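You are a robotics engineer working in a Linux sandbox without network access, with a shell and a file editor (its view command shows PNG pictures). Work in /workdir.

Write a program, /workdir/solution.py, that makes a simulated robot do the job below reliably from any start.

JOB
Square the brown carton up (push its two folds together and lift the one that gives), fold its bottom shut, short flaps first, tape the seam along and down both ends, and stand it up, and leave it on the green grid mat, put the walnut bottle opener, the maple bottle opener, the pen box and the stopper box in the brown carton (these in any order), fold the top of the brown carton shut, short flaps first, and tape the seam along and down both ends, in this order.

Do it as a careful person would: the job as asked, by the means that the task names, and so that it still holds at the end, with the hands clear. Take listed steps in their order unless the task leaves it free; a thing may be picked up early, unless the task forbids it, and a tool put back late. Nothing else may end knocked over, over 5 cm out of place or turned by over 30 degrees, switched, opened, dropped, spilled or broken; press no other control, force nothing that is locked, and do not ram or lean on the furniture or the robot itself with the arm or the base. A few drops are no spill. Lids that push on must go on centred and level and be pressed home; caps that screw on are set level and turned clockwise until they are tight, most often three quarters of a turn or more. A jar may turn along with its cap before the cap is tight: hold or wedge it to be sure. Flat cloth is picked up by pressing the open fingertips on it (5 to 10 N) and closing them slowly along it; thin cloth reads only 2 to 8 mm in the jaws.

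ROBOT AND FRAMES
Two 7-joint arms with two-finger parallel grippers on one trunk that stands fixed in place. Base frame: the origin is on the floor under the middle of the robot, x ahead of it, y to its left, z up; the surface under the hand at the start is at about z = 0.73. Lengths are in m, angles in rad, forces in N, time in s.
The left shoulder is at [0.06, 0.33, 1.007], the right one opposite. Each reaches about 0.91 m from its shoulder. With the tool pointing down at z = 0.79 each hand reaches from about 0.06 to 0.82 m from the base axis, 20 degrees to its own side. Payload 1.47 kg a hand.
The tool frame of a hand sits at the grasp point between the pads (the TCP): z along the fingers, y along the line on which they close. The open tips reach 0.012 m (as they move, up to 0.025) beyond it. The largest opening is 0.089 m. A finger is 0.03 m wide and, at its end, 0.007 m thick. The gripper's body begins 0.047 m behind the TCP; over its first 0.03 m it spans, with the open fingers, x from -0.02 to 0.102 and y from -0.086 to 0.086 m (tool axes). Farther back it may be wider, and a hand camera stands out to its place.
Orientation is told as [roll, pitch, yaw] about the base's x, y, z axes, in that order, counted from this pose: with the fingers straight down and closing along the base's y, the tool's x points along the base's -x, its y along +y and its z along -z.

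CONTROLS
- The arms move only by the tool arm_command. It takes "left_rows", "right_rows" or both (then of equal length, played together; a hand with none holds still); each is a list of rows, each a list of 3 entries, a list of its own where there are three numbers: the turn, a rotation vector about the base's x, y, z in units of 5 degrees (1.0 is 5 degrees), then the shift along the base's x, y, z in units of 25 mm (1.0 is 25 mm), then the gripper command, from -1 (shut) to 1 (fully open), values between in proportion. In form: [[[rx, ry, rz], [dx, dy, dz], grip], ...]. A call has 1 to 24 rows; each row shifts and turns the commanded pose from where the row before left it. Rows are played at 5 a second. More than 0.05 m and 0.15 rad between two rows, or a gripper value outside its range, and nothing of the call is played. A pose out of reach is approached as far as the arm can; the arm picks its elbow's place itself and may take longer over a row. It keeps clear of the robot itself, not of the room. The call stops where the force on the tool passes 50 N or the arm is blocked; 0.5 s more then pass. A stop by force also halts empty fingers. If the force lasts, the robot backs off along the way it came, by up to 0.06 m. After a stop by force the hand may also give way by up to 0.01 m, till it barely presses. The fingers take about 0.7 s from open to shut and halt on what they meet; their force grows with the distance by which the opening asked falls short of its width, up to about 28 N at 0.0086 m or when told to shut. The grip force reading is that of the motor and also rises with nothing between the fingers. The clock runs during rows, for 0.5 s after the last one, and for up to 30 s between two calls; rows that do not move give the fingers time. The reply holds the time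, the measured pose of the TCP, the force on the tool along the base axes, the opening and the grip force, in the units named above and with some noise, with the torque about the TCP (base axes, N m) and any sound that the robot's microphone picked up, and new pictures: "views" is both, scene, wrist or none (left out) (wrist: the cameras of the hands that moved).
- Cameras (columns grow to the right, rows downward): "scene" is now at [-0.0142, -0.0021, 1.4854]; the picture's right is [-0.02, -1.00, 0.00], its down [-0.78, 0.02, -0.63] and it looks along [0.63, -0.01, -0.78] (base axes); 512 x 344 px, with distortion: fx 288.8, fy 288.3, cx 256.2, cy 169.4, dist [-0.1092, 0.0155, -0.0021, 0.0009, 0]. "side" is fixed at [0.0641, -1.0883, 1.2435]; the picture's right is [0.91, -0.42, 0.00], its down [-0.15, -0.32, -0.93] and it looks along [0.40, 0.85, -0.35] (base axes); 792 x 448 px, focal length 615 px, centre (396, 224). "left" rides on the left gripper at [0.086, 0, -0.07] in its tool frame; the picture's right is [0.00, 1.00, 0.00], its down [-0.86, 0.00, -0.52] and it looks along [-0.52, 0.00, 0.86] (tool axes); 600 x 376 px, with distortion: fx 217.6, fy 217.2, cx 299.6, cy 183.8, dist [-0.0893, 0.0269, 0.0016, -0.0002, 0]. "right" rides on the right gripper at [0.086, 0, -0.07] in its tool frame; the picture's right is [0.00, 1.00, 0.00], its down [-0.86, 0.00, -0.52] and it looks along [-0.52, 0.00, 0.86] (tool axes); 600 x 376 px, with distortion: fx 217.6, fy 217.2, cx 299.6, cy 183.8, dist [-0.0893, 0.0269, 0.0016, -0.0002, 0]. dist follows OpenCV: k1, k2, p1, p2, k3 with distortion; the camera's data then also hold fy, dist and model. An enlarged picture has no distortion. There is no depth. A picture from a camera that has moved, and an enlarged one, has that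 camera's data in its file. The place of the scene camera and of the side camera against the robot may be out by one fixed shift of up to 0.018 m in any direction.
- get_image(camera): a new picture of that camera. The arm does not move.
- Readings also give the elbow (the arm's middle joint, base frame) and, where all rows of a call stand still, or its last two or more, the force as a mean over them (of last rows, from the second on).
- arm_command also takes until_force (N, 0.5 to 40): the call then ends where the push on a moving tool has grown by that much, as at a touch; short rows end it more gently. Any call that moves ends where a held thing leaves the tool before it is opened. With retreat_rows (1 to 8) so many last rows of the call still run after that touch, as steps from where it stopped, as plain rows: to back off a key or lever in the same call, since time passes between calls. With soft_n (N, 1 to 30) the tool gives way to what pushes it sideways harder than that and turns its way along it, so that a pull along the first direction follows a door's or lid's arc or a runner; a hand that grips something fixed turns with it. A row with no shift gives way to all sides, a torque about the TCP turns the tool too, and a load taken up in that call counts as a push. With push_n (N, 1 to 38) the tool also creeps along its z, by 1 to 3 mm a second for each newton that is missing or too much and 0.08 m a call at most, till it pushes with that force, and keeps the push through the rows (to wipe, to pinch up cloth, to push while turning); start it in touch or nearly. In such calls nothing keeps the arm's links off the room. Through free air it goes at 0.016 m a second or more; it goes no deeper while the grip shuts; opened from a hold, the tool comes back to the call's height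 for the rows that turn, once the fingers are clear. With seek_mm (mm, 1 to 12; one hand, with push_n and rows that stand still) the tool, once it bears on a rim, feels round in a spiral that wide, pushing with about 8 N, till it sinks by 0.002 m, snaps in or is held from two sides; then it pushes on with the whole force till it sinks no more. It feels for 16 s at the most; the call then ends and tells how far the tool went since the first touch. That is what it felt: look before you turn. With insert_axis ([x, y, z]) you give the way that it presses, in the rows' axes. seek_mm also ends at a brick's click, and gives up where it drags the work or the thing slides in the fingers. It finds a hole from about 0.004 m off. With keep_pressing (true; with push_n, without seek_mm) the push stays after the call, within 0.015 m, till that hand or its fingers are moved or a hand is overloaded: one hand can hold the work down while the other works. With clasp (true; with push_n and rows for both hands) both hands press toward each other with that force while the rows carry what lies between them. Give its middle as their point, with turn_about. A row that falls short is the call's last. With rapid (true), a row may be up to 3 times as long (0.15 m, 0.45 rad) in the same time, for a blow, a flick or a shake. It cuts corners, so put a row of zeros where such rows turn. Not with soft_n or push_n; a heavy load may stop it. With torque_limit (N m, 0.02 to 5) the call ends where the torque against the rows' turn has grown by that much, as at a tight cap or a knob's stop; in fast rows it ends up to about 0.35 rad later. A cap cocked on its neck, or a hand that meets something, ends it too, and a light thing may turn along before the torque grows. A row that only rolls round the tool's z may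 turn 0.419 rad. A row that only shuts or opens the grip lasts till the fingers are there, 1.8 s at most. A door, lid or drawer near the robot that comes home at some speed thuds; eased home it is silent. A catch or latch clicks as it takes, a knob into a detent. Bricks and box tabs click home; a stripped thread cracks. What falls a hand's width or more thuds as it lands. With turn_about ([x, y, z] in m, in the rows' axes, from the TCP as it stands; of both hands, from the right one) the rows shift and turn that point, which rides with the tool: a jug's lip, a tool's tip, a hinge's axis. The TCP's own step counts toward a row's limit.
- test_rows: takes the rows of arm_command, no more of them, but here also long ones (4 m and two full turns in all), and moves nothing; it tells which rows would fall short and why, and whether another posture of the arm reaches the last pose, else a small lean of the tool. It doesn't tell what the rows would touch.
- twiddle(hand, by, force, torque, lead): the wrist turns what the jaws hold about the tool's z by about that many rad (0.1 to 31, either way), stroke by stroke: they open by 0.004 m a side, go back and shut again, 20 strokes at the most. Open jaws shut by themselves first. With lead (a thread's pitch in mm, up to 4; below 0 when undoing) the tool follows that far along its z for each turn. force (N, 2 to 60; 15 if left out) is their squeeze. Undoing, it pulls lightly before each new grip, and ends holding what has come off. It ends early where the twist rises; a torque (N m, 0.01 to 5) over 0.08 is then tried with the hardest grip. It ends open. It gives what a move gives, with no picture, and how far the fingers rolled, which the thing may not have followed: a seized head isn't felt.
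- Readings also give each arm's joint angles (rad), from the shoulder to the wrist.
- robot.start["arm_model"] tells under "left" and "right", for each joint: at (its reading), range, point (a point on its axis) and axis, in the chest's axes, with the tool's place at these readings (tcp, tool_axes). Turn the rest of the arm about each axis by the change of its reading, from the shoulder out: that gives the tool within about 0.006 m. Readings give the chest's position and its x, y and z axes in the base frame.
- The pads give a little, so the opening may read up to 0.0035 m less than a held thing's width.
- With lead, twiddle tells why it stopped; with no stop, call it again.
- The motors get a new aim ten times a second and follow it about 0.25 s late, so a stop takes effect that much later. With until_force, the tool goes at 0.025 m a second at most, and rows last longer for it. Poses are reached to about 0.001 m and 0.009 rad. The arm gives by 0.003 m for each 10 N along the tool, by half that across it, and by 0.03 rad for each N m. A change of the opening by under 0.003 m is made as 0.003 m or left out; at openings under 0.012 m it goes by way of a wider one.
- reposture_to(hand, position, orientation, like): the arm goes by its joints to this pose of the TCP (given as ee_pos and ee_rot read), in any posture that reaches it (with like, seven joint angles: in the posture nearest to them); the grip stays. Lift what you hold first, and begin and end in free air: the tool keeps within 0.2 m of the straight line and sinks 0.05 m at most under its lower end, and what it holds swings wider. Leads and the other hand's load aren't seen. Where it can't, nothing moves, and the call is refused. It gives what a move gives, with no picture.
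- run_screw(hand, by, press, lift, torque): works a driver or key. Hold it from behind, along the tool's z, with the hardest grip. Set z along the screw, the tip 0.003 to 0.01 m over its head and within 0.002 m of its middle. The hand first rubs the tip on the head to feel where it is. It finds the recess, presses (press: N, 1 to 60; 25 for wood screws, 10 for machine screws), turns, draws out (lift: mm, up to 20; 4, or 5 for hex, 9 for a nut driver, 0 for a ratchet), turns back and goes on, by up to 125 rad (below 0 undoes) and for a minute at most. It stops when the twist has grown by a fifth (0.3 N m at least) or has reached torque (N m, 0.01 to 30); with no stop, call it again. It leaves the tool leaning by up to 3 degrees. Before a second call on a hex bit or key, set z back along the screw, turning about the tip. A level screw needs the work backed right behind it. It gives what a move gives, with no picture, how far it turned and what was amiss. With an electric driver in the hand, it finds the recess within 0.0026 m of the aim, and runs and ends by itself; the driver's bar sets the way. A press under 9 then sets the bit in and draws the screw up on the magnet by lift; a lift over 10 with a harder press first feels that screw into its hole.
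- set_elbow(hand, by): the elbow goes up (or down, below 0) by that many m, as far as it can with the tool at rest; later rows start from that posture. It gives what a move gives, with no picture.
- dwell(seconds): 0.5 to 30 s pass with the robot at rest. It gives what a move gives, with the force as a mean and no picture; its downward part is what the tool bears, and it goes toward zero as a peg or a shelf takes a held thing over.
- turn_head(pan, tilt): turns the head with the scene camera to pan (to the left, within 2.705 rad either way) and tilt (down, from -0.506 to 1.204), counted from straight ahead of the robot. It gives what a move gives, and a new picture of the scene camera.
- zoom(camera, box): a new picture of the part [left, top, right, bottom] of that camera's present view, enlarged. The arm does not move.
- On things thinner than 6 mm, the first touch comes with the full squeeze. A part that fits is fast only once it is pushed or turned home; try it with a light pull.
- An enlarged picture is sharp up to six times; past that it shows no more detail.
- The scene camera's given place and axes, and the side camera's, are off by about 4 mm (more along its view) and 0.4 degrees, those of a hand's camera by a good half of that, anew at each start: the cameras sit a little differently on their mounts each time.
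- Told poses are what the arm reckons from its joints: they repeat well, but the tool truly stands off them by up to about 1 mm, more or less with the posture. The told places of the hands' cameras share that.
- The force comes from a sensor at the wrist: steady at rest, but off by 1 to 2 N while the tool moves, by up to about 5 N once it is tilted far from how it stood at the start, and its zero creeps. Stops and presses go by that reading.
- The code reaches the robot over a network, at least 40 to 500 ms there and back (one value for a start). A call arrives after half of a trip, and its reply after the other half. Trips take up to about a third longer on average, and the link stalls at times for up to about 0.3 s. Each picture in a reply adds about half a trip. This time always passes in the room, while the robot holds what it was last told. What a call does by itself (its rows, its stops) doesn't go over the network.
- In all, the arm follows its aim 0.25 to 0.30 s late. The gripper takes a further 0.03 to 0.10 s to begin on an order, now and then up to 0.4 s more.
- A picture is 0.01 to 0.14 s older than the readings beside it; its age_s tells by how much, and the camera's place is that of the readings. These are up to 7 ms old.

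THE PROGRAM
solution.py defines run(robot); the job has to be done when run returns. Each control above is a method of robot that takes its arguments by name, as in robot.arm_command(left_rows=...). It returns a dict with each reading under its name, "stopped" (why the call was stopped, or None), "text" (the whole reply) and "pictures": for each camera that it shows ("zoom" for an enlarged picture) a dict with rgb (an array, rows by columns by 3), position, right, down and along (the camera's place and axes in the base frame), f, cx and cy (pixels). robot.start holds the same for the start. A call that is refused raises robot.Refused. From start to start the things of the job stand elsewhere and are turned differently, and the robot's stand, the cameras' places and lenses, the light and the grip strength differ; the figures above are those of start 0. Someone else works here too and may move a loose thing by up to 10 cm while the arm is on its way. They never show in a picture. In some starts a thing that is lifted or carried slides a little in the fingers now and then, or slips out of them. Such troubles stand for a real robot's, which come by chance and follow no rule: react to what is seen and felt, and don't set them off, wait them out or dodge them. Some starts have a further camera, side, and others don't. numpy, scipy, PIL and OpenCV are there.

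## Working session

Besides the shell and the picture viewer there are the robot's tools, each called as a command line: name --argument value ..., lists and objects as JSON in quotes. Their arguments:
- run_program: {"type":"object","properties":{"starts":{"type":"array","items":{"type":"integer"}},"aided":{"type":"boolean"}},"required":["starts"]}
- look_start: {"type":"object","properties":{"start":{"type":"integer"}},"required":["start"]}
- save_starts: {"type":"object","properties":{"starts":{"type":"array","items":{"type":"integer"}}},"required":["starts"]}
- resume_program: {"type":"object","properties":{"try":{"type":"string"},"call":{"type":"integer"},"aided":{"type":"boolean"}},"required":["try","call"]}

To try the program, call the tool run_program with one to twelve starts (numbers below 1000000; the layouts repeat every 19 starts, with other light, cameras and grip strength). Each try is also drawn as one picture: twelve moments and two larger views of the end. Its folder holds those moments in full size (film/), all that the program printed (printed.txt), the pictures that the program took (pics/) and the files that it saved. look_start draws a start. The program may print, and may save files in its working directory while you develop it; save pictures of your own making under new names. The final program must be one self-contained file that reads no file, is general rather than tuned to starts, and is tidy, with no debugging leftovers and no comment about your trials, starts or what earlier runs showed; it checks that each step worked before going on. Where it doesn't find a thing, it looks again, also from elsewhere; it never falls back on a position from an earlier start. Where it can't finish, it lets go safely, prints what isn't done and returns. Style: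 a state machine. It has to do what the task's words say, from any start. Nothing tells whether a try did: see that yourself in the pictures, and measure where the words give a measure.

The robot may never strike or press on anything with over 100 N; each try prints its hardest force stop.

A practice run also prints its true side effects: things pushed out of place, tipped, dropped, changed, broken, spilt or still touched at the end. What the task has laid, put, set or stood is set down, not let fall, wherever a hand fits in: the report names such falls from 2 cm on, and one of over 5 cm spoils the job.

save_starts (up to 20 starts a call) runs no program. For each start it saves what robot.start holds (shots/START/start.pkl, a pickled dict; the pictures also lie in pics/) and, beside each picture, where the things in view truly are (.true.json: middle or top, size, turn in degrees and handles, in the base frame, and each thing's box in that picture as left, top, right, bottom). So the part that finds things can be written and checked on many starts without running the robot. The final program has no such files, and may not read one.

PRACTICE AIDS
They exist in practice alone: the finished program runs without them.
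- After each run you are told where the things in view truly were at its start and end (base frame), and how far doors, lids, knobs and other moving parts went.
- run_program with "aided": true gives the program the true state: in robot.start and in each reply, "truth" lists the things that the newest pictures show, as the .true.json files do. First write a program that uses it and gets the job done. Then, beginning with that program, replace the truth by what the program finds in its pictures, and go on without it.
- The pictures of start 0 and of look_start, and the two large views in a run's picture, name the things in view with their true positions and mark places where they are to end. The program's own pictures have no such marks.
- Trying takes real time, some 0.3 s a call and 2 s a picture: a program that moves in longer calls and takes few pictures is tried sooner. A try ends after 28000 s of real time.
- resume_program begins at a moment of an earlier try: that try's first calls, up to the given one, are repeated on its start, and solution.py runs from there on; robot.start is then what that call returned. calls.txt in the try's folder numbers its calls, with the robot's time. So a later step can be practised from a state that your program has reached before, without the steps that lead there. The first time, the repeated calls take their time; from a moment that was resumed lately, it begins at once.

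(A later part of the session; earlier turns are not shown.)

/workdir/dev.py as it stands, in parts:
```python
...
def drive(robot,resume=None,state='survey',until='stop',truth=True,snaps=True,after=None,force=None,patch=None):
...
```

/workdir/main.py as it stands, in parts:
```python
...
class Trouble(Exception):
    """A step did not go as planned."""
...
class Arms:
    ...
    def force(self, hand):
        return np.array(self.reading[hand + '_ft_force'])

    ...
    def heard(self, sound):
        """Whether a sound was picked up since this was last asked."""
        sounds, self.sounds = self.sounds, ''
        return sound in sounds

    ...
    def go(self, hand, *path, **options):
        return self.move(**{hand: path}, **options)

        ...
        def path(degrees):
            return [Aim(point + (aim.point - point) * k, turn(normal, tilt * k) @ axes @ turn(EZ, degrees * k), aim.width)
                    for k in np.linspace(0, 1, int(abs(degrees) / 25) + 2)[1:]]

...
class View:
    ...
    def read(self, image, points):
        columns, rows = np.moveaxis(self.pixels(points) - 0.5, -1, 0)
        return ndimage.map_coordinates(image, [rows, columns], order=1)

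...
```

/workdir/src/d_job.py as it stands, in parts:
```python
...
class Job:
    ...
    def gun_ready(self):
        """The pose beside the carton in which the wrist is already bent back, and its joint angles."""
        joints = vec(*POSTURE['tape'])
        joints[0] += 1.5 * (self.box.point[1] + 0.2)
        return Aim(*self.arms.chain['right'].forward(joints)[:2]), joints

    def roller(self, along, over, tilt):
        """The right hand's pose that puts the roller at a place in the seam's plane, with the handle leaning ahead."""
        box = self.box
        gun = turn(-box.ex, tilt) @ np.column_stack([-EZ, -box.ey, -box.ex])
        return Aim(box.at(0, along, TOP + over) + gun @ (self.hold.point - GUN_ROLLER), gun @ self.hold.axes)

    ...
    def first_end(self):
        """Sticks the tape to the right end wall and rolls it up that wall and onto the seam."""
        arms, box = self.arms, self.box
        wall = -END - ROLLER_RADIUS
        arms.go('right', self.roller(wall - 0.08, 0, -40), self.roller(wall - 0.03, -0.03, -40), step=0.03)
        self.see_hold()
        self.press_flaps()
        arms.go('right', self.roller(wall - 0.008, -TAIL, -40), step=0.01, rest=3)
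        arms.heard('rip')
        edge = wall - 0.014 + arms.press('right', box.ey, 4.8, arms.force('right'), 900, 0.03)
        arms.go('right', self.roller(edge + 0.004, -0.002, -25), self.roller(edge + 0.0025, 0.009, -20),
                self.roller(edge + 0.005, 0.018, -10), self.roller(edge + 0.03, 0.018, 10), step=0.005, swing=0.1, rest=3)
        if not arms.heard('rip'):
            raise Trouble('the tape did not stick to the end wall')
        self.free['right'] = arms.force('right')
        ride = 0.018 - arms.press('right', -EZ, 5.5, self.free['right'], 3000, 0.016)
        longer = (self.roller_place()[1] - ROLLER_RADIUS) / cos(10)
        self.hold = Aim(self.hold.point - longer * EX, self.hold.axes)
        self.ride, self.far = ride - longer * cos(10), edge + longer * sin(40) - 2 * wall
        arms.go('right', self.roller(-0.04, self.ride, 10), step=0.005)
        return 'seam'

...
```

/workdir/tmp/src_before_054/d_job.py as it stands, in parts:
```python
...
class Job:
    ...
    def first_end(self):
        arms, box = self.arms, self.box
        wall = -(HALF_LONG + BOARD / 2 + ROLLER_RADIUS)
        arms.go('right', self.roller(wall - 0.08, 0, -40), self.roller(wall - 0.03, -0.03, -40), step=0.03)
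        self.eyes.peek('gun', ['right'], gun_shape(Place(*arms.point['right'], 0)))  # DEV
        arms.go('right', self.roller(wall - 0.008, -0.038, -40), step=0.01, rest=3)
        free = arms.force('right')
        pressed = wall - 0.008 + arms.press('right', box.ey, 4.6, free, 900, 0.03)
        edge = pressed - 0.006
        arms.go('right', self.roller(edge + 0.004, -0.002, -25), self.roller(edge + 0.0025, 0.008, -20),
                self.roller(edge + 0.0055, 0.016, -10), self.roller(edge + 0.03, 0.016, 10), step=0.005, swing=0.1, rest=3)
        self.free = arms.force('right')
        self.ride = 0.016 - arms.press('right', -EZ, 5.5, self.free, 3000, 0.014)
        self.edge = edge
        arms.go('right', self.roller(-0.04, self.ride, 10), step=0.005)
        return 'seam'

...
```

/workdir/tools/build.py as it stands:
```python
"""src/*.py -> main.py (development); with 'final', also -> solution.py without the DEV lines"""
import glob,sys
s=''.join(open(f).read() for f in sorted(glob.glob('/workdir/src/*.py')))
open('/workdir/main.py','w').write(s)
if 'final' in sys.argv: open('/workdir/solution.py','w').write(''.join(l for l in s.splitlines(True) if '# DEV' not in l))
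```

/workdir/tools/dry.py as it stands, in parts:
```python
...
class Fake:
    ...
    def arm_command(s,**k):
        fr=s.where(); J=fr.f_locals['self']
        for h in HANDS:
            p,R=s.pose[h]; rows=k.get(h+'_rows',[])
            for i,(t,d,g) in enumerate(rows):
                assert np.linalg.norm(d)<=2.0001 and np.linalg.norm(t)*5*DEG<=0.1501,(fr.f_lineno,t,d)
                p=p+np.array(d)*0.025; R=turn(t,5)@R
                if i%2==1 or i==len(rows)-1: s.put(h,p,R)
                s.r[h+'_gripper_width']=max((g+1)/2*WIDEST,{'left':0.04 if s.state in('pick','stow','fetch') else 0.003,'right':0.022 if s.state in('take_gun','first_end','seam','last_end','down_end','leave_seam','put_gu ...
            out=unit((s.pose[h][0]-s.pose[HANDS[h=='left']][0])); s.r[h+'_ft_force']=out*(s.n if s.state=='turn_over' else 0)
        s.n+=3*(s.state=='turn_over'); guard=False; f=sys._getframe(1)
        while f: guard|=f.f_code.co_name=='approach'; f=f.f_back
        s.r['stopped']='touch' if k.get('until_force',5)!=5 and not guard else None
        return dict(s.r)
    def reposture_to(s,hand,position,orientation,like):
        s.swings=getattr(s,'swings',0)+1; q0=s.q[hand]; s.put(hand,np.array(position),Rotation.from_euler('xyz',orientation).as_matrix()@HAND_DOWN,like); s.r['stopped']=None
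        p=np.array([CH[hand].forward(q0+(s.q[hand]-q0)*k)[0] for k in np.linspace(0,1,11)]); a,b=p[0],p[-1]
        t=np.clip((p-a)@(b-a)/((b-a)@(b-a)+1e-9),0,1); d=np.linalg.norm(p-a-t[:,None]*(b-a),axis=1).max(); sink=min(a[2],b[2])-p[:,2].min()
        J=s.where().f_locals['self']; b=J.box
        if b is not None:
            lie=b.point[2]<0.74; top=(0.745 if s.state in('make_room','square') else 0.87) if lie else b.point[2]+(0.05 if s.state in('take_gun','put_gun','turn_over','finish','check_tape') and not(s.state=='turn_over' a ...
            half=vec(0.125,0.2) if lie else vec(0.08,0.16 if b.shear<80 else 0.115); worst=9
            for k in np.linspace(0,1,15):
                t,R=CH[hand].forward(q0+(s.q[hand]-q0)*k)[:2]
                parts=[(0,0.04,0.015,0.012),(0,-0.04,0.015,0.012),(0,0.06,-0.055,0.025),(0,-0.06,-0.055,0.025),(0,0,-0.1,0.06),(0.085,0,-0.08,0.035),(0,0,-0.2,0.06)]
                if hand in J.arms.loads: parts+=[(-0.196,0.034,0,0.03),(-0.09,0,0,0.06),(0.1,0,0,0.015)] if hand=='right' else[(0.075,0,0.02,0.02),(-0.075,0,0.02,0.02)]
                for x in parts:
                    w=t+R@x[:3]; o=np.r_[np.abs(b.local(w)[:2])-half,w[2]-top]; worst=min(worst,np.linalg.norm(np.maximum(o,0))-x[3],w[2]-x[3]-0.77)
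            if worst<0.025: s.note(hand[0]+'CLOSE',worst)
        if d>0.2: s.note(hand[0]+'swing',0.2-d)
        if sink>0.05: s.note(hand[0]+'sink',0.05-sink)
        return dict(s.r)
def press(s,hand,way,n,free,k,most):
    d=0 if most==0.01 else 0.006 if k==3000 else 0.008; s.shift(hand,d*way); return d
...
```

```bash
cd /workdir; sed -i 's/joints\[0\] += 1.5 \* (self.box.point\[1\] + 0.2)/joints[0] += self.box.point[1] + 0.2/' src/d_job.py; for r in 63 72; do grep -E "first_end|hold|tape (left|right)" runs/061_start$r/log.txt | grep -v "^==" | sed -E 's/R\[[^]]*\] //; s/!J6=[-0-9.]* //; s/ bb[0-9].*t90//' | cut -c1-130 | awk 'NR>0' | grep -v "tilt" | awk '{ if ($0 ~ /first_end:1278/) {c++; if (c%4!=0) next}; print }' | tail -42; echo; done
```

```text
   hold [-58.5 -16.9  -0.5   1.2   0.2] true [-59.5  16.9   3.2] 0.2
   hold None true [-57.9  16.7  39.1] -36.8
   hold [-57.9 -17.1  -1.    1.    0.2] true [-59.   17.    2.8] 0.2
   hold None true [-60.2  16.4  32.3] -33.5
   hold [-58.3 -17.1  -0.    0.9   0.3] true [-59.4  17.1   3.7] 0.0
   hold None true [-59.6  16.2  37.4] -35.5
   hold [-58.3 -17.1  -0.8   0.8   0.2] true [-60.   17.9   3.2] -0.1
   hold [-62.4 -17.   -1.3  -5.6   0.3] true [-59.9  16.8  10.3] -6.2
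202 first_end:1267 t404 l6N F[2.3 -0.8 -2.1] w22 rol -156.8 -29.5 -40 true -155.9 -31.2 x-1.0 
   hold [-62.3 -16.2  -1.1  -5.5   0.2] true [-59.3  16.9  10.4] -6.2
!! first_end: the left hand found nothing to press on
   hold [-58.9 -17.   -0.6   0.8   0.2] true [-60.   17.7   3.3] -0.1
   hold [-62.7 -16.5  -1.2  -4.7   0.3] true [-61.   16.3   9.7] -5.2
234 first_end:1267 t456 l7N F[2.6 -0.6 -2.4] w22 rol -156.3 -29.8 -40 true -153.9 -32.2 x-0.3 
   hold [-61.4 -16.9  -1.   -4.    0.1] true [-61.   17.1   9.9] -5.4
239 first_end:1270 t461 l15N F[2.8 -0.7 -2.2] w22 rol -133.4 -42.5 -40 true -132.3 -45.2 x0.7 
240 first_end:1272 t462 l15N F[2.5 -0.9 -2.1] w22 rol -129.8 -42.8 -40 true -128.0 -45.2 x-0.3 
241 first_end:1272 t464 l16N F[3.1 -3.4 -2.0] w22 rol -128.3 -44.5 -39 true -126.9 -46.6 x1.1 
242 first_end:1272 t465 l15N F[3.5 -4.9 -1.8] w22 rol -127.6 -44.8 -39 true -126.3 -47.3 x1.6  heard: rip
243 first_end:1273 t470 l15N F[2.4 -1.0 -2.0] w22 rol -126.0 11.2 -19 true -126.1 8.7 x2.4 
244 first_end:1273 t476 l15N F[3.0 -1.0 -1.8] w22 rol -103.9 16.8 6 true -103.4 14.5 x1.6 
245 first_end:1273 t478 l15N F[2.6 -0.8 -2.4] w22 rol -99.4 19.5 10 true -98.9 17.4 x0.5 
249 first_end:1278 t483 l15N F[2.5 -1.1 -1.8] w22 rol -99.3 11.9 10 true -99.3 9.3 x1.8 
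251 first_end:1282 t487 l15N F[2.4 -1.8 4.1] w22 rol -42.4 12.2 11 true -44.4 8.9 x1.5  heard: rip
   tape left [1. 1.]
   tape right [1. 0.]
   hold [-57.4 -17.2  -0.6   0.7   0.3] true [-58.9  17.3   3.5] -0.2
   hold [-61.1 -16.8  -1.1  -5.2   0.2] true [-59.5  16.8  10.1] -5.6
314 first_end:1267 t617 l15N F[2.2 -0.6 -2.4] w22 rol -156.1 -30.7 -40 true -154.0 -31.0 x-0.3 
   hold [-61.4 -16.1  -1.3  -5.3   0.2] true [-59.5  16.4   9.7] -5.8
316 first_end:1270 t620 l15N F[2.1 -0.6 -2.5] w22 rol -134.0 -43.0 -40 true -133.3 -45.5 x1.1 
317 first_end:1272 t621 l15N F[2.1 -0.2 -2.5] w22 rol -130.1 -43.0 -40 true -128.3 -44.0 x0.2 
318 first_end:1272 t622 l15N F[1.9 -1.2 -2.6] w22 rol -126.4 -43.4 -40 true -125.8 -45.2 x-0.3 
319 first_end:1272 t623 l15N F[2.8 -3.6 -2.3] w22 rol -126.3 -44.8 -39 true -126.9 -48.5 x0.7 
320 first_end:1272 t624 l15N F[3.1 -4.7 -2.1] w22 rol -125.6 -45.6 -39 true -125.6 -48.5 x0.2  heard: rip
321 first_end:1273 t630 l15N F[2.0 -0.7 -2.8] w22 rol -122.9 9.9 -19 true -123.7 7.7 x1.3  heard: rip
322 first_end:1273 t635 l15N F[2.2 -0.7 -2.7] w22 rol -102.2 16.4 6 true -102.0 15.5 x0.5 
323 first_end:1273 t637 l15N F[2.2 -0.5 -2.8] w22 rol -97.2 18.1 10 true -96.5 17.4 x-0.3 
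326 first_end:1278 t641 l15N F[2.2 -0.8 -2.3] w22 rol -97.3 12.8 10 true -97.1 11.3 x2.1 
329 first_end:1282 t646 l15N F[2.3 -1.6 4.4] w22 rol -43.1 12.3 11 true -42.6 10.2 x1.2  heard: rip
   tape left [1. 1.]
   tape right [1. 1.]

291 first_end:1272 t635 l16N F[0.8 -2.1 -2.4] w22 rol -124.5 -44.5 -39 true -124.3 -46.4 x2.1 
292 first_end:1272 t637 l16N F[0.9 -3.9 -2.5] w22 rol -124.3 -46.2 -39 true -123.8 -47.6 x1.0  heard: rip
293 first_end:1273 t642 l16N F[0.1 0.3 -2.8] w22 rol -121.9 10.3 -19 true -123.3 8.7 x0.8 
294 first_end:1273 t647 l16N F[0.2 0.3 -2.8] w22 rol -100.8 16.7 6 true -101.2 15.5 x1.4 
295 first_end:1273 t650 l16N F[0.0 0.3 -2.7] w22 rol -95.9 18.3 10 true -98.7 17.1 x2.2 
298 first_end:1278 t653 l16N F[0.0 0.6 -2.9] w22 rol -95.8 13.3 10 true -95.4 11.5 x1.5 
301 first_end:1282 t658 l15N F[0.2 -1.1 3.9] w22 rol -43.3 12.0 10 true -45.6 10.0 x1.9  heard: rip, rip
   tape left [1. 1.]
   tape right [1. 0.]
   hold [-61.1 -18.2   1.2   0.5   0.5] true [-58.3  17.1   3.2] 0.1
   hold [-61.8 -17.2  -0.6   0.1  -0.2] true [-57.6  17.4   3. ] 0.1
362 first_end:1267 t790 l17N F[0.1 0.8 -2.9] w22 rol -156.6 -29.4 -40 true -156.6 -30.2 x-0.2 
   hold [-61.4 -17.7   0.1   0.2   0.3] true [-59.   17.7   3.3] -0.0
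364 first_end:1270 t792 l17N F[0.0 0.4 -2.4] w22 rol -135.0 -41.9 -40 true -135.7 -42.2 x-0.9 
365 first_end:1272 t793 l17N F[-0.2 0.6 -2.5] w22 rol -130.6 -42.3 -40 true -131.0 -43.5 x1.6 
366 first_end:1272 t794 l17N F[0.1 0.8 -2.6] w22 rol -126.3 -41.8 -40 true -126.9 -42.5 x1.6 
367 first_end:1272 t795 l17N F[0.5 -2.0 -2.2] w22 rol -125.4 -43.5 -39 true -125.1 -44.1 x1.2 
368 first_end:1272 t796 l17N F[1.0 -4.2 -1.9] w22 rol -124.6 -44.5 -39 true -125.0 -45.6 x2.7  heard: rip
369 first_end:1273 t802 l16N F[-0.2 0.5 -2.4] w22 rol -123.5 10.8 -19 true -126.2 9.0 x-0.6 heard: rip
370 first_end:1273 t808 l17N F[-0.1 0.4 -2.6] w22 rol -102.1 17.5 6 true -102.9 17.3 x-1.2 
371 first_end:1273 t810 l17N F[-0.2 0.2 -2.7] w22 rol -97.7 19.5 10 true -98.0 19.2 x-0.0 
373 first_end:1278 t812 l17N F[-0.2 0.5 -2.6] w22 rol -97.6 16.2 10 true -98.6 16.1 x0.1 
377 first_end:1278 t817 l17N F[-0.4 0.3 2.1] w22 rol -97.4 10.3 10 true -98.0 10.2 x0.0  heard: snap, rip
378 first_end:1282 t820 l17N F[0.2 -0.4 3.9] w22 rol -43.9 12.0 11 true -46.8 9.8 x0.7  heard: rip
   tape left [1. 1.]
   tape right [1.   0.55]
   hold [-60.9 -18.6   1.8   0.7   0.4] true [-59.4  16.7   4.2] 0.1
   hold [-61.2 -18.4   1.1   0.9  -0.1] true [-59.4  18.1   5.5] 0.1
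441 first_end:1267 t951 l16N F[-0.6 0.3 -2.6] w22 rol -157.4 -31.4 -40 true -157.2 -32.7 x2.9 
   hold [-61.  -17.5   0.9   0.6   0.2] true [-59.5  17.8   4.4] 0.0
443 first_end:1270 t953 l16N F[-0.6 0.6 -2.5] w22 rol -134.9 -43.3 -40 true -135.4 -44.5 x1.7 
444 first_end:1272 t954 l16N F[-0.4 0.3 -2.9] w22 rol -129.9 -43.3 -40 true -130.3 -44.5 x1.9 
445 first_end:1272 t956 l16N F[-0.5 0.4 -3.1] w22 rol -126.0 -43.5 -40 true -126.6 -46.1 x1.8 
446 first_end:1272 t957 l16N F[0.4 -2.1 -2.4] w22 rol -124.9 -45.1 -39 true -125.5 -47.6 x3.3 
447 first_end:1272 t958 l16N F[0.4 -3.5 -2.4] w22 rol -124.1 -45.3 -39 true -124.3 -46.6 x2.7  heard: rip
448 first_end:1273 t964 l16N F[-0.6 0.5 -2.8] w22 rol -124.2 9.9 -18 true -126.0 7.8 x1.7  heard: rip
449 first_end:1273 t969 l16N F[-0.3 0.6 -2.9] w22 rol -100.8 16.4 6 true -101.4 15.6 x1.2 
450 first_end:1273 t971 l17N F[-0.2 0.3 -2.8] w22 rol -97.1 18.8 10 true -99.4 18.1 x1.9 
454 first_end:1278 t976 l15N F[-0.6 0.7 -2.8] w22 rol -98.1 12.0 10 true -98.9 11.1 x-0.3 
457 first_end:1282 t981 l15N F[-0.2 0.0 4.8] w22 rol -44.8 11.9 11 true -45.1 10.1 x2.5  [pen at [533, -170, 793] y-159 t3] heard:
   tape left [1. 1.]
   tape right [1. 1.]
```

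```bash
cd /workdir; python3 - <<'E'
p='src/d_job.py'; s=open(p).read()
a=s.index("        arms.heard('rip')\n        edge = wall"); b=s.index("        if not arms.heard('rip'):\n            raise Trouble('the tape did not stick")
s=s[:a]+'''        free = arms.force('right')
        along = wall - 0.008 + arms.press('right', box.ey, 5.2, free, 900, 0.03)
        edge = along - 0.006
        arms.heard('rip')
        for over, tilt in ((-0.032, -37), (-0.02, -33), (-0.008, -28)):
            arms.go('right', self.roller(along, over, tilt), step=0.004, rest=2)
            along += arms.press('right', box.ey, 5.2, free, 900, 0.008)
        arms.go('right', self.roller(along - 0.001, -0.002, -25), self.roller(edge + 0.0025, 0.009, -20),
                self.roller(edge + 0.005, 0.018, -10), self.roller(edge + 0.03, 0.018, 10), step=0.005, swing=0.1, rest=3)
'''+s[b:]
open(p,'w').write(s)
E
python3 tools/build.py; cat > solution.py <<'E'
import sys; sys.path.insert(0,'/workdir')
from dev import *
def run(robot): drive(robot,resume='/workdir/runs/061_start63/m108_take_gun.pkl',until='turn_over',snaps=False)
E
sed -i "s/s.state in('take_gun','first_end'/s.state in('take_gun','lift_gun','first_end'/; s/s.state in('take_gun','put_gun','turn_over'/s.state in('take_gun','lift_gun','put_gun','turn_over'/" tools/dry.py; python3 tools/dry.py 0 2 7 10 14
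```

```text
0 [ 0.55 -0.15] 39 [] 
2 [ 0.596 -0.192] 42 ['drag', 'fetch sto'] square:1052 lreach -0.003; square:1057 lreach 0.006; square:1085 lreach -0.008; upend:1114 lreach 0.003; upend:1116 lreach 0.005; last_end:1350 lreach 0.006; leave_seam:1377 lreach 0.007; picksto:1526 lreach 0.005; picksto:1527 lreach 0.005; picksto:1531 lreach 0.005; stowsto:1588 lreach 0.006; stowsto:1547 lreach 0.006; stowsto:1548 lreach 0.006; stowsto:1553 lreach 0.007; stowsto:1594 lreach 0.006
7 [ 0.596 -0.15 ] 40 ['drag'] 
10 [ 0.528 -0.1  ] 42 ['drag'] 
14 [ 0.55 -0.15] 40 ['drag'] 
```

resume_program --try "061_start63" --call 108 --aided true

```text
start 63: the program ran to its end; ended at 404 s after 76 calls; force stops 1, the hardest at 52 N; side effects: none; picture: runs/063_start63/film.png
truly, at the start (base frame, m): brown carton middle [0.548, -0.13, 0.732], turned -67.0 degrees; green grid mat top [0.538, -0.21, 0.73], turned -90.0 degrees; walnut bottle opener middle [0.474, 0.089, 0.741], turned -154.0 degrees; brown carton inside top [0.509, -0.147, 0.808], turned -67.0 degrees; maple bottle opener middle [0.463, 0.24, 0.741], turned 170.0 degrees; pen box middle [0.575, 0.112, 0.743], turned -167.0 degrees; stopper box middle [0.829, 0.031, 0.749], turned -12.0 degrees; brown carton left bottom flap middle [0.458, -0.13, 0.738], turned to 0.0 degrees (shut 90.0, open 0.0); brown carton left top flap middle [0.61, -0.066, 0.738], turned to 0.0 degrees (shut 90.0, open 0.0); brown carton front bottom flap middle [0.468, -0.164, 0.732], turned to 0.0 degrees (shut 90.0, open 0.0); brown carton left wall middle [0.534, -0.098, 0.738], turned to 2.0 degrees (shut 90.0, open 0.0); brown carton back bottom flap middle [0.526, -0.302, 0.741], turned to 0.0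 degrees (shut 90.0, open 0.0); brown carton front top flap middle [0.628, -0.097, 0.732], turned to 0.0 degrees (shut 90.0, open 0.0); brown carton right bottom flap middle [0.544, -0.333, 0.734], turned to -0.0 degrees (shut 90.0, open 0.0); brown carton back wall middle [0.606, -0.268, 0.741], turned to 178.0 degrees (shut 90.0, open 0.0); brown carton back top flap middle [0.686, -0.235, 0.741], turned to 0.0 degrees (shut 90.0, open 0.0)
truly, at the end (base frame, m): brown carton middle [0.478, -0.175, 0.854], turned -75.0 degrees; green grid mat top [0.538, -0.21, 0.73], turned -90.0 degrees; walnut bottle opener middle [0.474, 0.089, 0.741], turned -154.0 degrees; brown carton inside top [0.552, -0.155, 0.896], turned -75.0 degrees; maple bottle opener middle [0.463, 0.24, 0.741], turned 170.0 degrees; pen box middle [0.575, 0.112, 0.743], turned -167.0 degrees; stopper box middle [0.829, 0.031, 0.749], turned -12.0 degrees; brown carton right bottom flap middle [0.571, -0.227, 0.898], turned to 89.9 degrees (shut 90.0, open 0.0); brown carton left bottom flap middle [0.533, -0.084, 0.898], turned to 89.9 degrees (shut 90.0, open 0.0); brown carton right wall middle [0.581, -0.264, 0.854], turned to 89.8 degrees (shut 90.0, open 0.0); brown carton left wall middle [0.524, -0.048, 0.854], turned to 89.8 degrees (shut 90.0, open 0.0); red tape gun middle [0.537, -0.479, 0.759], turned -4.0 degrees; brown carton back bottom flap middle [0.59, -0.146, 0.902], turned to 90.2 degrees (shut 90.0, open 0.0); brown carton front bottom flap middle [0.515, -0.165, 0.902], turned to 90.2 degrees (shut 90.0, open 0.0); brown carton left top flap middle [0.523, -0.047, 0.771], turned to -1.0 degrees (shut 90.0, open 0.0); brown carton right top flap middle [0.581, -0.263,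 0.771], turned to 1.1 degrees (shut 90.0, open 0.0)
truly, parts that move: brown carton left bottom flap turns from 90 (shut) to 0 (open) degrees: 0 at the start, 0 to 91.3 on the way, 89.9 at the end; brown carton left top flap turns from 90 (shut) to 0 (open) degrees: 0 at the start, -1.4 to 0 on the way, -1 at the end; brown carton front bottom flap turns from 90 (shut) to 0 (open) degrees: 0 at the start, 0 to 90.3 on the way, 90.2 at the end; brown carton left wall turns from 90 (shut) to 0 (open) degrees: 2 at the start, 2 to 135 on the way, 89.8 at the end; brown carton back bottom flap turns from 90 (shut) to 0 (open) degrees: 0 at the start, -11.9 to 90.3 on the way, 90.2 at the end; brown carton front top flap turns from 90 (shut) to 0 (open) degrees: 0 at the start, -0.8 to 3.8 on the way, -0.2 at the end; brown carton right bottom flap turns from 90 (shut) to 0 (open) degrees: -0 at the start, -0.2 to 97.9 on the way, 89.9 at the end; brown carton back wall turns from 90 (shut) to 0 (open) degrees: 178 at the start, 45 to 178 on the way, 90.2 at the end
108:take_gun 116:lift_gun 121:first_end 142:seam 148:last_end 153:down_end 160:leave_seam 165:put_gun 175:check_tape real 149
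```

```bash
cd /workdir; W=200 tools/lg | sed -E 's/ bb[0-9].*t90//' | grep -v "^[0-9]* \(seam\|last_end\|check_tape\)" | awk '{ if ($0 ~ /rol -9[0-9]\.[0-9] 1[0-9]/) {c++; if (c%4!=0) next}; print }'
```

```text
== take_gun
109 take_gun:1274 t248 l17N R[0.428 -0.493 1.049] F[-0.2 0.6 0.1] w30
110 take_gun:1275 t254 l16N R[0.476 -0.493 0.922] F[0.0 -0.1 0.4] w30 !J7=2.84 q[-0.2 -0.0 -0.2 2.2 -0.0 1.0 2.8] e[0.1 -0.35 1.3] 
111 find_gun_below:1267 t256 l16N R[0.516 -0.495 0.909] F[0.1 -0.4 0.1] w89 !J7=2.84 
   see tape gun right 1 q0.75 [] err [1.4 0.5] 1.0 sh90
113 take_gun:1281 t258 l16N R[0.472 -0.51 0.822] F[0.1 -0.4 0.0] w50 
114 take_gun:1282 t261 l16N R[0.472 -0.51 0.762] F[0.1 0.0 0.3] w50 
115 take_gun:1284 t263 l16N R[0.472 -0.51 0.762] F[1.3 -0.8 0.0] w22 
   hold [-58.2 -17.3  -0.6   1.1   0.3] true [-59.4  17.3   3.3] 0.1
== lift_gun
117 lift_gun:1296 t267 l16N R[0.472 -0.54 0.799] F[-0.2 1.5 -3.1] w22  [tape in [-59, 17, 3]]
118 lift_gun:1300 t272 l16N R[0.585 -0.548 0.951] F[0.6 -0.4 -3.3] w22 
119 lift_gun:1300 t274 l16N R[0.623 -0.551 0.975] F[0.7 -1.2 -3.7] w22 
120 lift_gun:1302 t277 l17N R[0.624 -0.611 0.954] F[3.1 -1.7 -4.0] w22 q[-0.3 0.4 -0.2 2.3 0.1 -0.7 1.3] e[0.21 -0.38 1.26]
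   hold [-58.5 -17.9  -2.    1.1  -0.1] true [-58.3  17.4   2.8] 0.4
== first_end
122 first_end:1310 t280 l16N R[0.627 -0.456 1.007] F[2.4 -0.7 -2.4] w22 rol -155.6 -29.4 -40 true -155.6 -29.3 x3.0 
   hold [-59.3 -16.7  -0.9   0.5  -0. ] true [-58.3  17.2   4.5] -0.3
124 first_end:1313 t282 l16N R[0.62 -0.436 0.994] F[2.4 -0.6 -1.8] w22 rol -134.5 -42.3 -40 true -134.6 -42.9 x-2.9 
125 first_end:1315 t283 l16N R[0.619 -0.431 0.994] F[2.4 -0.6 -2.1] w22 rol -130.3 -42.0 -40 true -130.9 -42.2 x-0.6 
126 first_end:1315 t285 l16N R[0.618 -0.427 0.994] F[2.6 -1.0 -2.0] w22 rol -126.0 -42.4 -40 true -126.3 -41.5 x-0.5 
127 first_end:1315 t286 l16N R[0.618 -0.425 0.994] F[2.7 -3.6 -2.0] w22 rol -125.1 -43.7 -39 true -125.6 -45.0 x-1.1 
128 first_end:1315 t287 l16N R[0.617 -0.424 0.995] F[3.3 -4.6 -1.8] w22 rol -124.7 -44.4 -39 true -124.9 -45.3 x0.4 
129 first_end:1315 t288 l16N R[0.617 -0.423 0.995] F[3.6 -5.9 -1.6] w22 rol -124.5 -44.8 -39 true -125.1 -46.1 x-2.0  heard: rip
130 first_end:1319 t290 l16N R[0.615 -0.415 1.013] F[3.4 -4.7 -1.7] w22 rol -123.0 -33.2 -36 true -124.9 -35.4 x-2.2  heard: rip
131 first_end:1319 t293 l17N R[0.612 -0.405 1.035] F[3.7 -4.6 -2.0] w22 rol -122.5 -21.4 -32 true -125.8 -24.6 x0.3 
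132 first_end:1319 t295 l17N R[0.609 -0.391 1.058] F[3.1 -4.5 -2.0] w22 rol -122.5 -9.6 -27 true -125.0 -11.9 x0.6  heard: rip
133 first_end:1320 t296 l16N R[0.608 -0.391 1.059] F[3.8 -5.4 -1.7] w22 rol -122.1 -9.1 -27 true -125.5 -11.7 x-2.0 
134 first_end:1321 t302 l16N R[0.586 -0.303 1.119] F[2.7 -1.0 -2.2] w22 rol -109.2 16.0 -3 true -109.2 15.9 x-0.7 
138 first_end:1326 t309 l16N R[0.57 -0.244 1.122] F[2.6 -0.8 -2.2] w22 rol -92.8 13.3 10 true -93.7 13.3 x0.3 
140 first_end:1326 t312 l16N R[0.57 -0.244 1.118] F[2.4 -0.7 -0.7] w22 rol -93.8 9.8 10 true -93.3 9.4 x-1.0 
141 first_end:1326 t313 l16N R[0.57 -0.244 1.118] F[2.4 -0.8 3.2] w22 rol -94.1 9.8 10 true -93.3 9.4 x-0.9  heard: rip
142 first_end:1330 t316 l16N R[0.557 -0.192 1.118] F[2.1 -1.5 4.6] w22 rol -40.7 11.9 10 true -41.5 9.1 x0.5  heard: rip
== seam
== last_end
== down_end
154 down_end:1357 t349 l12N R[0.473 0.136 0.993] F[2.3 -0.8 -2.0] w22 !J6=-1.47 rol 127.7 -15.7 68 true 125.8 -17.9 x0.1 
155 down_end:1359 t350 l12N R[0.473 0.133 0.993] F[1.8 0.4 -1.8] w22 !J6=-1.47 rol 124.5 -15.9 68 true 122.5 -18.7 x1.0 
156 down_end:1359 t352 l11N R[0.474 0.13 0.993] F[1.0 2.3 -2.0] w22 !J6=-1.47 rol 122.2 -16.9 68 true 121.9 -21.2 x-0.9 heard: rip
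157 down_end:1359 t353 l11N R[0.473 0.129 0.994] F[0.9 4.1 -1.7] w22 !J6=-1.47 rol 121.8 -16.6 68 true 120.9 -20.1 x0.2 
158 down_end:1361 t355 l11N R[0.473 0.129 0.968] F[1.0 3.2 -1.7] w22 !J6=-1.50 rol 121.2 -42.5 68 true 121.1 -47.4 x-0.8  heard: rip
159 down_end:1364 t357 l11N R[0.485 0.084 1.021] F[2.5 -0.5 -2.2] w22 !J6=-1.45 rol 120.0 -40.4 49 true 122.3 -45.0 x0.2 
160 down_end:1364 t359 l11N R[0.492 0.06 1.04] F[1.7 1.4 -2.2] w22 !J6=-1.42 rol 122.8 -40.1 39 true 124.1 -44.0 x0.3  heard: snap
== leave_seam
161 leave_seam:1375 t361 l11N R[0.474 0.132 1.06] F[2.9 -1.0 -1.7] w22  right hand out of reach, approached as far as the arm can: row 6 (row 6: the arm would meet the other arm; short by 0.007 m and 
162 leave_seam:1377 t362 L[0.558 -0.158 0.95] F[-0.4 -0.3 0.0] w45 r3N
163 leave_seam:1378 t366 L[0.5 0.329 1.2] F[-0.6 -0.8 0.0] w45 r3N 
164 leave_seam:1380 t372 R[0.634 -0.548 1.046] F[2.0 -1.1 -3.0] w22 
165 leave_seam:1380 t374 R[0.624 -0.612 0.956] F[1.9 -2.5 -3.1] w22 
== put_gun
166 put_gun:1387 t376 R[0.535 -0.654 0.981] F[0.6 -1.9 -4.2] w22 q[-0.4 0.1 -0.2 2.1 0.2 0.5 1.9] e[0.12 -0.37 1.3] 
167 put_gun:1387 t378 R[0.474 -0.522 0.959] F[0.0 0.7 -3.5] w22 q[-0.7 0.3 0.0 1.8 0.5 1.6 2.4] e[0.16 -0.42 1.27]  [tape in [-60, 18, 7]]
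168 put_gun:1388 t380 R[0.474 -0.521 0.809] F[0.0 1.3 -2.7] w22 
169 put_gun:1389 t384 R[0.476 -0.492 0.768] F[0.7 -0.6 -2.8] w22 
170 put_gun:1390 t385 R[0.477 -0.492 0.763] F[0.2 -0.8 0.9] w22 
171 put_gun:1391 t388 R[0.476 -0.492 0.763] F[0.0 -0.3 0.0] w50  [tape at [537, -479, 759] y-4 t0]
172 put_gun:1392 t390 R[0.476 -0.492 0.832] F[-0.1 -0.3 -0.2] w50 !J7=2.81 
173 find_gun_below:1267 t391 R[0.516 -0.495 0.909] F[0.3 -0.8 -0.3] w89 !J7=2.85 
   see tape gun right 1 q0.76 [] err [2.1 1.1] 0.7 sh90
175 put_gun:1397 t393 R[0.476 -0.492 1.012] F[0.1 0.0 0.1] w89 !J7=2.85 
== check_tape
   see standing carton scene 1 q0.90 [90, 90, 90, 90, 90] err [-0.8  1.2] 0.0 sh90
   tape left [1. 1.]
   tape right [1. 1.]
```

```bash
cd /workdir
cat > solution.py <<'E'
import sys; sys.path.insert(0,'/workdir')
from dev import *
def run(robot): drive(robot,resume='/workdir/runs/061_start62/m133_review_gun.pkl',until='turn_over',snaps=True)
E
```

```text
(no output)
```

resume_program --try "061_start62" --call 133 --aided true

```text
start 62: the program ran to its end; ended at 397 s after 34 calls; force stops 0; side effects: none; picture: runs/064_start62/film.png
truly, at the start (base frame, m): brown carton middle [0.538, -0.135, 0.732], turned -90.0 degrees; green grid mat top [0.538, -0.21, 0.73], turned -90.0 degrees; walnut bottle opener middle [0.45, 0.056, 0.741], turned 98.0 degrees; brown carton inside top [0.496, -0.135, 0.808], turned -90.0 degrees; maple bottle opener middle [0.453, 0.193, 0.741], turned -171.0 degrees; pen box middle [0.637, 0.089, 0.743], turned -74.0 degrees; stopper box middle [0.71, 0.175, 0.749], turned 7.0 degrees; brown carton back bottom flap middle [0.452, -0.285, 0.741], turned to 0.0 degrees (shut 90.0, open 0.0); brown carton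 front bottom flap middle [0.452, -0.135, 0.732], turned to 0.0 degrees (shut 90.0, open 0.0); brown carton left bottom flap middle [0.456, -0.1, 0.738], turned to 0.0 degrees (shut 90.0, open 0.0); brown carton right bottom flap middle [0.456, -0.32, 0.734], turned to -0.0 degrees (shut 90.0, open 0.0); brown carton back wall middle [0.538, -0.285, 0.741], turned to 178.0 degrees (shut 90.0, open 0.0); brown carton left wall middle [0.538, -0.1, 0.738], turned to 2.0 degrees (shut 90.0, open 0.0); brown carton right wall middle [0.538, -0.32, 0.734], turned to 2.0 degrees (shut 90.0, open 0.0); brown carton back top flap middle [0.624, -0.285, 0.741], turned to 0.0 degrees (shut 90.0, open 0.0); brown carton front top flap middle [0.624, -0.135, 0.732], turned to 0.0 degrees (shut 90.0, open 0.0)
truly, at the end (base frame, m): brown carton middle [0.476, -0.163, 0.854], turned -75.0 degrees; green grid mat top [0.538, -0.21, 0.73], turned -90.0 degrees; walnut bottle opener middle [0.45, 0.056, 0.741], turned 98.0 degrees; brown carton inside top [0.551, -0.143, 0.896], turned -75.0 degrees; maple bottle opener middle [0.453, 0.193, 0.741], turned -171.0 degrees; pen box middle [0.637, 0.089, 0.743], turned -74.0 degrees; stopper box middle [0.71, 0.175, 0.749], turned 7.0 degrees; brown carton left bottom flap middle [0.532, -0.072, 0.898], turned to 89.9 degrees (shut 90.0, open 0.0); brown carton right bottom flap middle [0.569, -0.215, 0.898], turned to 89.9 degrees (shut 90.0, open 0.0); brown carton left wall middle [0.523, -0.035, 0.854], turned to 89.8 degrees (shut 90.0, open 0.0); brown carton right wall middle [0.579, -0.252, 0.854], turned to 89.8 degrees (shut 90.0, open 0.0); brown carton back bottom flap middle [0.588, -0.134, 0.902], turned to 90.2 degrees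 (shut 90.0, open 0.0); brown carton front bottom flap middle [0.513, -0.153, 0.902], turned to 90.2 degrees (shut 90.0, open 0.0); red tape gun middle [0.566, -0.529, 0.759], turned 3.0 degrees; brown carton left top flap middle [0.523, -0.035, 0.772], turned to -1.1 degrees (shut 90.0, open 0.0); brown carton right top flap middle [0.579, -0.251, 0.772], turned to 0.6 degrees (shut 90.0, open 0.0)
truly, parts that move: brown carton back bottom flap turns from 90 (shut) to 0 (open) degrees: 0 at the start, -14.7 to 90.3 on the way, 90.2 at the end; brown carton front bottom flap turns from 90 (shut) to 0 (open) degrees: 0 at the start, 0 to 90.3 on the way, 90.2 at the end; brown carton left bottom flap turns from 90 (shut) to 0 (open) degrees: 0 at the start, 0 to 91 on the way, 89.9 at the end; brown carton right bottom flap turns from 90 (shut) to 0 (open) degrees: -0 at the start, -0 to 90.9 on the way, 89.9 at the end; brown carton back wall turns from 90 (shut) to 0 (open) degrees: 178 at the start, 45 to 178 on the way, 90.2 at the end; brown carton left wall turns from 90 (shut) to 0 (open) degrees: 2 at the start, 2 to 135 on the way, 89.8 at the end; brown carton right wall turns from 90 (shut) to 0 (open) degrees: 2 at the start, 2 to 135 on the way, 89.8 at the end; brown carton back top flap turns from 90 (shut) to 0 (open) degrees: 0 at the start, 0 to 2.5 on the way, 1 at the end
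133:review_gun 138:take_gun 148:put_gun 158:check_tape real 45
```

```bash
cd /workdir; W=220 tools/lg | sed -E 's/ bb[0-9].*t90//' 
```

```text
== review_gun
134 back_off:888 t333 R[0.677 -0.591 1.092] F[-2.9 3.9 2.4] w41 heard: thud
135 back_off:893 t335 R[0.577 -0.65 1.123] F[-1.2 2.6 0.8] w41 q[0.2 -0.1 -0.8 2.0 -0.2 0.4 0.4] e[0.08 -0.36 1.3] 
136 back_off:893 t338 R[0.36 -0.56 1.12] F[0.1 0.3 0.2] w41 q[0.0 -0.4 -0.5 1.9 -0.2 1.6 -0.5] e[-0.01 -0.36 1.3] 
   see tape gun scene 1 q0.81 [] err [0.8 0.6] 0.6 sh90
== take_gun
139 take_gun:1274 t344 R[0.56 -0.746 1.051] F[0.1 0.5 0.0] w41 
140 take_gun:1275 t348 R[0.608 -0.746 0.919] F[-0.5 1.6 0.7] w41 q[-0.7 0.6 0.1 1.5 0.0 0.7 1.4] e[0.21 -0.46 1.23] 
141 find_gun_below:1267 t349 R[0.631 -0.714 0.907] F[-0.4 1.4 0.4] w89 
   see tape gun right 1 q0.68 [] err [1.7 2. ] -0.2 sh90
143 take_gun:1281 t352 R[0.64 -0.761 0.824] F[-0.5 1.3 0.6] w50 
144 take_gun:1282 t356 R[0.657 -0.771 0.769] F[-0.4 1.5 0.5] w50 
145 take_gun:1284 t358 R[0.657 -0.771 0.774] F[-2.7 2.5 7.4] w25  [tape at [671, -713, 767] y62 t16]
146 take_gun:1286 t360 R[0.651 -0.768 0.787] F[-0.5 1.6 -3.4] w22  [tape in [-59, 18, 5]]
147 take_gun:1287 t363 R[0.61 -0.745 0.919] F[-0.2 1.9 -3.5] w22 
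== put_gun
149 put_gun:1387 t366 R[0.498 -0.483 0.938] F[0.6 1.3 -4.8] w22 !J7=3.05 q[-1.1 -0.1 0.9 2.2 -0.3 0.9 3.0] e[0.1 -0.32 1.3] 
150 put_gun:1388 t369 R[0.505 -0.532 0.795] F[0.3 1.4 -4.9] w22 
151 put_gun:1389 t372 R[0.507 -0.541 0.778] F[-0.6 2.2 3.9] w22 
152 put_gun:1390 t374 R[0.508 -0.544 0.775] F[0.0 1.4 -0.8] w22  stopped in row 3 (right hand): the force on the tool changed by as much as was asked; the 
153 put_gun:1391 t375 R[0.508 -0.544 0.774] F[0.3 1.2 -0.5] w50  [tape at [566, -529, 759] y3 t0]
154 put_gun:1392 t377 R[0.503 -0.52 0.833] F[0.6 1.4 -0.6] w50 
155 find_gun_below:1267 t379 R[0.54 -0.49 0.905] F[0.5 1.0 -0.8] w89 
   see tape gun right 1 q0.66 [] err [ 3.3 -0.7] 0.8 sh90
157 put_gun:1397 t382 R[0.498 -0.459 1.002] F[0.5 1.3 -0.7] w89 
== check_tape
   see standing carton scene 1 q0.87 [90, 90, 90, 90, 90] err [ 1.  -0.5] 0.0 sh90
160 check_tape:1407 t388 L[0.504 0.04 1.004] F[0.0 0.3 0.8] w45 q[0.3 -0.1 0.3 2.2 0.3 0.6 2.1] e[0.07 0.31 1.3] 
161 check_tape:1408 t389 L[0.504 0.04 1.004] F[-0.2 0.5 0.6] w89 
   tape left [1. 1.]
163 check_tape:1407 t392 R[0.599 -0.329 1.003] F[-1.4 -0.1 1.7] w89 q[-0.1 0.2 -0.1 1.8 0.5 1.2 0.9] e[0.16 -0.35 1.28] 
164 check_tape:1408 t394 R[0.599 -0.329 1.004] F[-1.2 -0.2 1.8] w89 
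   tape right [1. 1.]
166 check_tape:1410 t396 L[0.486 0.117 1.043] F[-0.1 0.3 0.6] w89 R[0.62 -0.405 1.044] F[-1.4 -0.1 1.8] w89 
```

```bash
cd /workdir
for r in 061_start63 061_start62 061_start65 061_start72; do echo $r; grep -E "^[0-9]+ short_flaps|see standing|!!" runs/$r/log.txt | grep -B1 -A3 -E "short_flaps:11(1[0-9]|2[0-9])" | sed -E 's/ w[0-9]+//g; s/ !J[0-9]=[-0-9.]*//g; s/[LR]\[[^]]*\] //g' | cut -c1-175 | head -24; done
```

```text
061_start63
061_start62
061_start65
061_start72
```

```bash
cd /workdir; for r in 061_start63 061_start65 061_start72; do echo $r; grep -E "^[0-9]+ short_flaps|!! short" runs/$r/log.txt | awk '{split($2,a,":"); if (!(a[2] in seen)) {seen[a[2]]=++n}; if (seen[a[2]]>=4) print}' | sed -E 's/ w[0-9]+//g; s/ !J[0-9]=[-0-9.]*//g; s/[LR]\[[^]]*\] //g' | cut -c1-165 | head -18; done
```

```text
061_start63
59 short_flaps:1155 t125 F[-0.2 -0.2 0.1] F[-0.3 -0.5 -0.2] 
60 short_flaps:1157 t128 F[-0.1 2.3 3.9] F[0.3 -3.3 2.5] lb38 lw89 rb60 c[0.482, -0.183, 0.854] y-75.0 t90
61 short_flaps:1158 t131 F[-5.9 7.8 15.8] r5N lb52 lw89 rb60 c[0.483, -0.183, 0.854] y-75.0 t90
62 short_flaps:1159 t133 l13N F[3.5 -11.6 5.7] lb75 lw89 rb97 c[0.482, -0.177, 0.859] y-75.0 t90
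63 short_flaps:1160 t135 F[0.0 -0.8 0.5] r6N lb76 lw89 rb89 c[0.477, -0.157, 0.854] y-74.0 t90
91 short_flaps:1155 t197 F[-0.4 -0.2 0.3] F[-0.1 -0.3 0.1] 
92 short_flaps:1157 t200 F[-0.8 -0.2 1.0] F[0.7 -1.4 0.3] bt6 lb53 lw88 rb55 c[0.477, -0.171, 0.854] y-75.0 t90
93 short_flaps:1158 t202 F[-0.9 2.4 7.0] bt6 lb86 lw89 rb56 c[0.479, -0.174, 0.854] y-75.0 t90
94 short_flaps:1159 t205 l4N F[0.7 -2.9 3.8] bt6 lb91 lw89 rb91 c[0.478, -0.174, 0.854] y-75.0 t90
95 short_flaps:1160 t207 F[-0.3 -0.9 0.4] r5N bt6 lb90 lw89 rb91 c[0.478, -0.173, 0.854] y-75.0 t90
!! short_flaps: the carton is not at the work place
615 short_flaps:1155 t1223 F[-0.2 -0.3 0.1] F[-0.3 0.3 -0.8] 
616 short_flaps:1157 t1225 F[-0.8 2.1 0.7] F[0.8 -0.7 -0.6] bb89? bt3 fb89? lb89 lw89 rb89 r7? c[0.625, -0.14, 0.78] y-78.0 t90 [sto at [576, -100, 756] y-69 t0] [pe
!! short_flaps: stopped in row 10 (left hand): the force on the tool passed its limit at 57 N (the readings are from after the stop); the commanded pose is now the m
627 short_flaps:1155 t1249 F[-0.1 -0.1 -0.4] F[0.0 0.3 -0.9] 
628 short_flaps:1157 t1252 F[-1.1 2.0 0.7] F[0.1 -0.9 -0.4] bb89? bt3 fb89 lb89? lw89 rb89 r7? c[0.625, -0.144, 0.78] y-79.0 t90 [map at [549, -202, 748] y-161 t0] [
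!! short_flaps: stopped in row 10 (left hand): the force on the tool passed its limit at 59 N (the readings are from after the stop); the commanded pose is now the m
639 short_flaps:1155 t1275 F[0.1 -0.3 0.0] F[-0.1 0.4 -0.4] 
061_start65
61 short_flaps:1155 t134 F[-0.5 0.0 0.0] F[-0.3 0.1 -0.1] 
62 short_flaps:1157 t138 F[-1.1 3.3 2.2] F[0.4 -3.7 1.7] lb47 lw89 rb53 c[0.477, -0.175, 0.854] y-75.0 t90
63 short_flaps:1158 t140 F[-2.0 4.3 7.6] r3N lb80 lw89 rb55 c[0.478, -0.176, 0.854] y-75.0 t90
64 short_flaps:1159 t142 l4N F[-0.1 -2.2 4.5] lb91 lw89 rb91 c[0.477, -0.176, 0.854] y-75.0 t90
65 short_flaps:1160 t145 F[-0.4 -0.3 0.2] r5N lb90 lw89 rb91 c[0.477, -0.176, 0.854] y-75.0 t90
240 short_flaps:1155 t545 F[-0.6 -1.0 -0.2] F[0.1 0.0 0.8] 
241 short_flaps:1157 t548 F[-1.1 2.2 2.4] F[0.8 -4.5 2.5] bb90? fb90 lb89 lt52 lw89 rb89? rt50 r7? c[0.609, -0.133, 0.78] y-76.0 t90
242 short_flaps:1158 t550 F[-0.9 2.0 5.2] r5N bb90? fb90 lb89 lt87 lw89 rb89? rt51 r7? c[0.609, -0.133, 0.78] y-76.0 t90
243 short_flaps:1159 t553 F[1.1 -2.8 4.6] bb90 fb90 lb89 lt89 lw89 rb89? rt89 r7? c[0.609, -0.133, 0.78] y-76.0 t90
244 short_flaps:1160 t556 F[-0.5 -1.1 0.0] r5N 
061_start72
60 short_flaps:1155 t128 F[0.0 -0.1 0.4] F[-0.2 0.3 0.4] 
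61 short_flaps:1157 t131 F[-1.0 3.4 2.5] F[0.3 -3.3 1.9] lb44 lw89 rb56 c[0.478, -0.179, 0.854] y-76.0 t90
62 short_flaps:1158 t133 F[-1.9 4.6 9.4] r3N lb73 lw89 rb57 c[0.479, -0.18, 0.854] y-76.0 t90
63 short_flaps:1159 t135 l4N F[0.6 -1.9 4.3] lb88 lw89 rb90 c[0.479, -0.18, 0.854] y-76.0 t90
64 short_flaps:1160 t138 F[0.6 -0.2 0.3] r5N lb87 lw89 rb90 c[0.479, -0.18, 0.854] y-76.0 t90
253 short_flaps:1155 t551 F[-0.3 0.3 0.4] F[-0.4 0.4 0.1] 
254 short_flaps:1157 t554 F[-0.7 3.9 2.5] F[1.2 -4.1 1.7] bb90? fb90 lb89 lt52 lw89 rb89? rt50 c[0.614, -0.131, 0.78] y-77.0 t90
255 short_flaps:1158 t556 F[-0.6 3.3 6.2] r4N bb90? fb90 lb89 lt86 lw89 rb89? rt50 c[0.614, -0.131, 0.78] y-77.0 t90
256 short_flaps:1159 t559 l4N F[1.0 -2.6 4.2] bb90 fb90 lb89 lt89 lw89 rb89? rt88 c[0.614, -0.131, 0.78] y-77.0 t90
257 short_flaps:1160 t561 F[-0.1 -0.3 0.4] r5N bb90 fb90 lb89 lt88 lw89 rb89? rt89 c[0.614, -0.131, 0.78] y-77.0 t90
```

```bash
cd /workdir; for r in 061_start63 061_start65 061_start72 057_start50 057_start52 057_start54 057_start56 057_start59; do echo $r $(awk '/== turn_over/{f=1} f' runs/$r/log.txt | grep "see standing" | head -8 | grep -o "\[[-0-9, ]*\] err" | sed 's/ err//; s/, /,/g'); done; awk '/== turn_over/{f=1} f' runs/061_start63/log.txt | grep -o " [fb]t-\?[0-9]*" | uniq | head -20 | tr -d '\n'
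```

```text
061_start63 [90,90,90,90,90] [90,1,-1,0,1] [90,1,-1,0,1] [90,3,-1,0,1] [90,3,-1,0,1] [90,1,-1,-1,1] [90,2,-1,-1,1] [90,3,-1,-1,1]
061_start65 [90,90,90,90,90] [90,0,-1,0,1] [90,0,-1,0,1] [90,-1,-1,-1,1] [90,-1,-1,-1,1] [90,-2,-1,-1,1] [90,-2,-1,-1,1] [90,33,65,32,64]
061_start72 [90,90,90,90,90] [90,0,-1,1,1] [90,0,-1,1,1] [90,0,-1,0,1] [90,-1,-1,0,1] [90,-2,-1,-1,1] [90,-2,-1,-1,1] [90,34,62,32,63]
057_start50 [90,90,90,90,90] [90,-1,-1,0,0] [90,0,-1,0,0] [90,-2,-1,-1,0] [90,-2,-1,-2,0] [90,-3,-1,-2,0] [90,-2,-1,-2,0] [90,33,64,32,63]
057_start52 [90,90,90,90,90] [90,0,-1,0,1] [90,0,-1,0,1] [90,-2,-1,-1,1] [90,-2,-1,-1,0] [90,0,-1,-1,1] [90,-2,-1,-1,1] [90,-2,-1,-1,0]
057_start54 [90,90,90,90,90] [90,0,-1,0,1] [90,0,-1,0,1] [90,-2,-1,-1,1] [90,-2,-1,-1,1] [90,-2,-1,-1,1] [90,-2,-1,-1,1] [90,-2,-1,-1,1]
057_start56 [90,90,90,90,90] [90,0,-2,-1,1] [90,0,-1,-1,1] [90,-2,-1,-2,1] [90,-2,-1,-3,1] [90,-2,-1,0,1] [90,-2,-1,-1,1] [90,33,59,31,60]
057_start59 [90,90,90,90,90] [90,0,-1,0,1] [90,0,-1,0,1] [90,-1,-1,-1,1] [90,-2,-1,-1,1] [90,-2,-1,-1,1] [90,-2,-1,-1,1] [90,35,64,32,60]
 bt7 bt6 bt4 bt3 bt2 bt3
```

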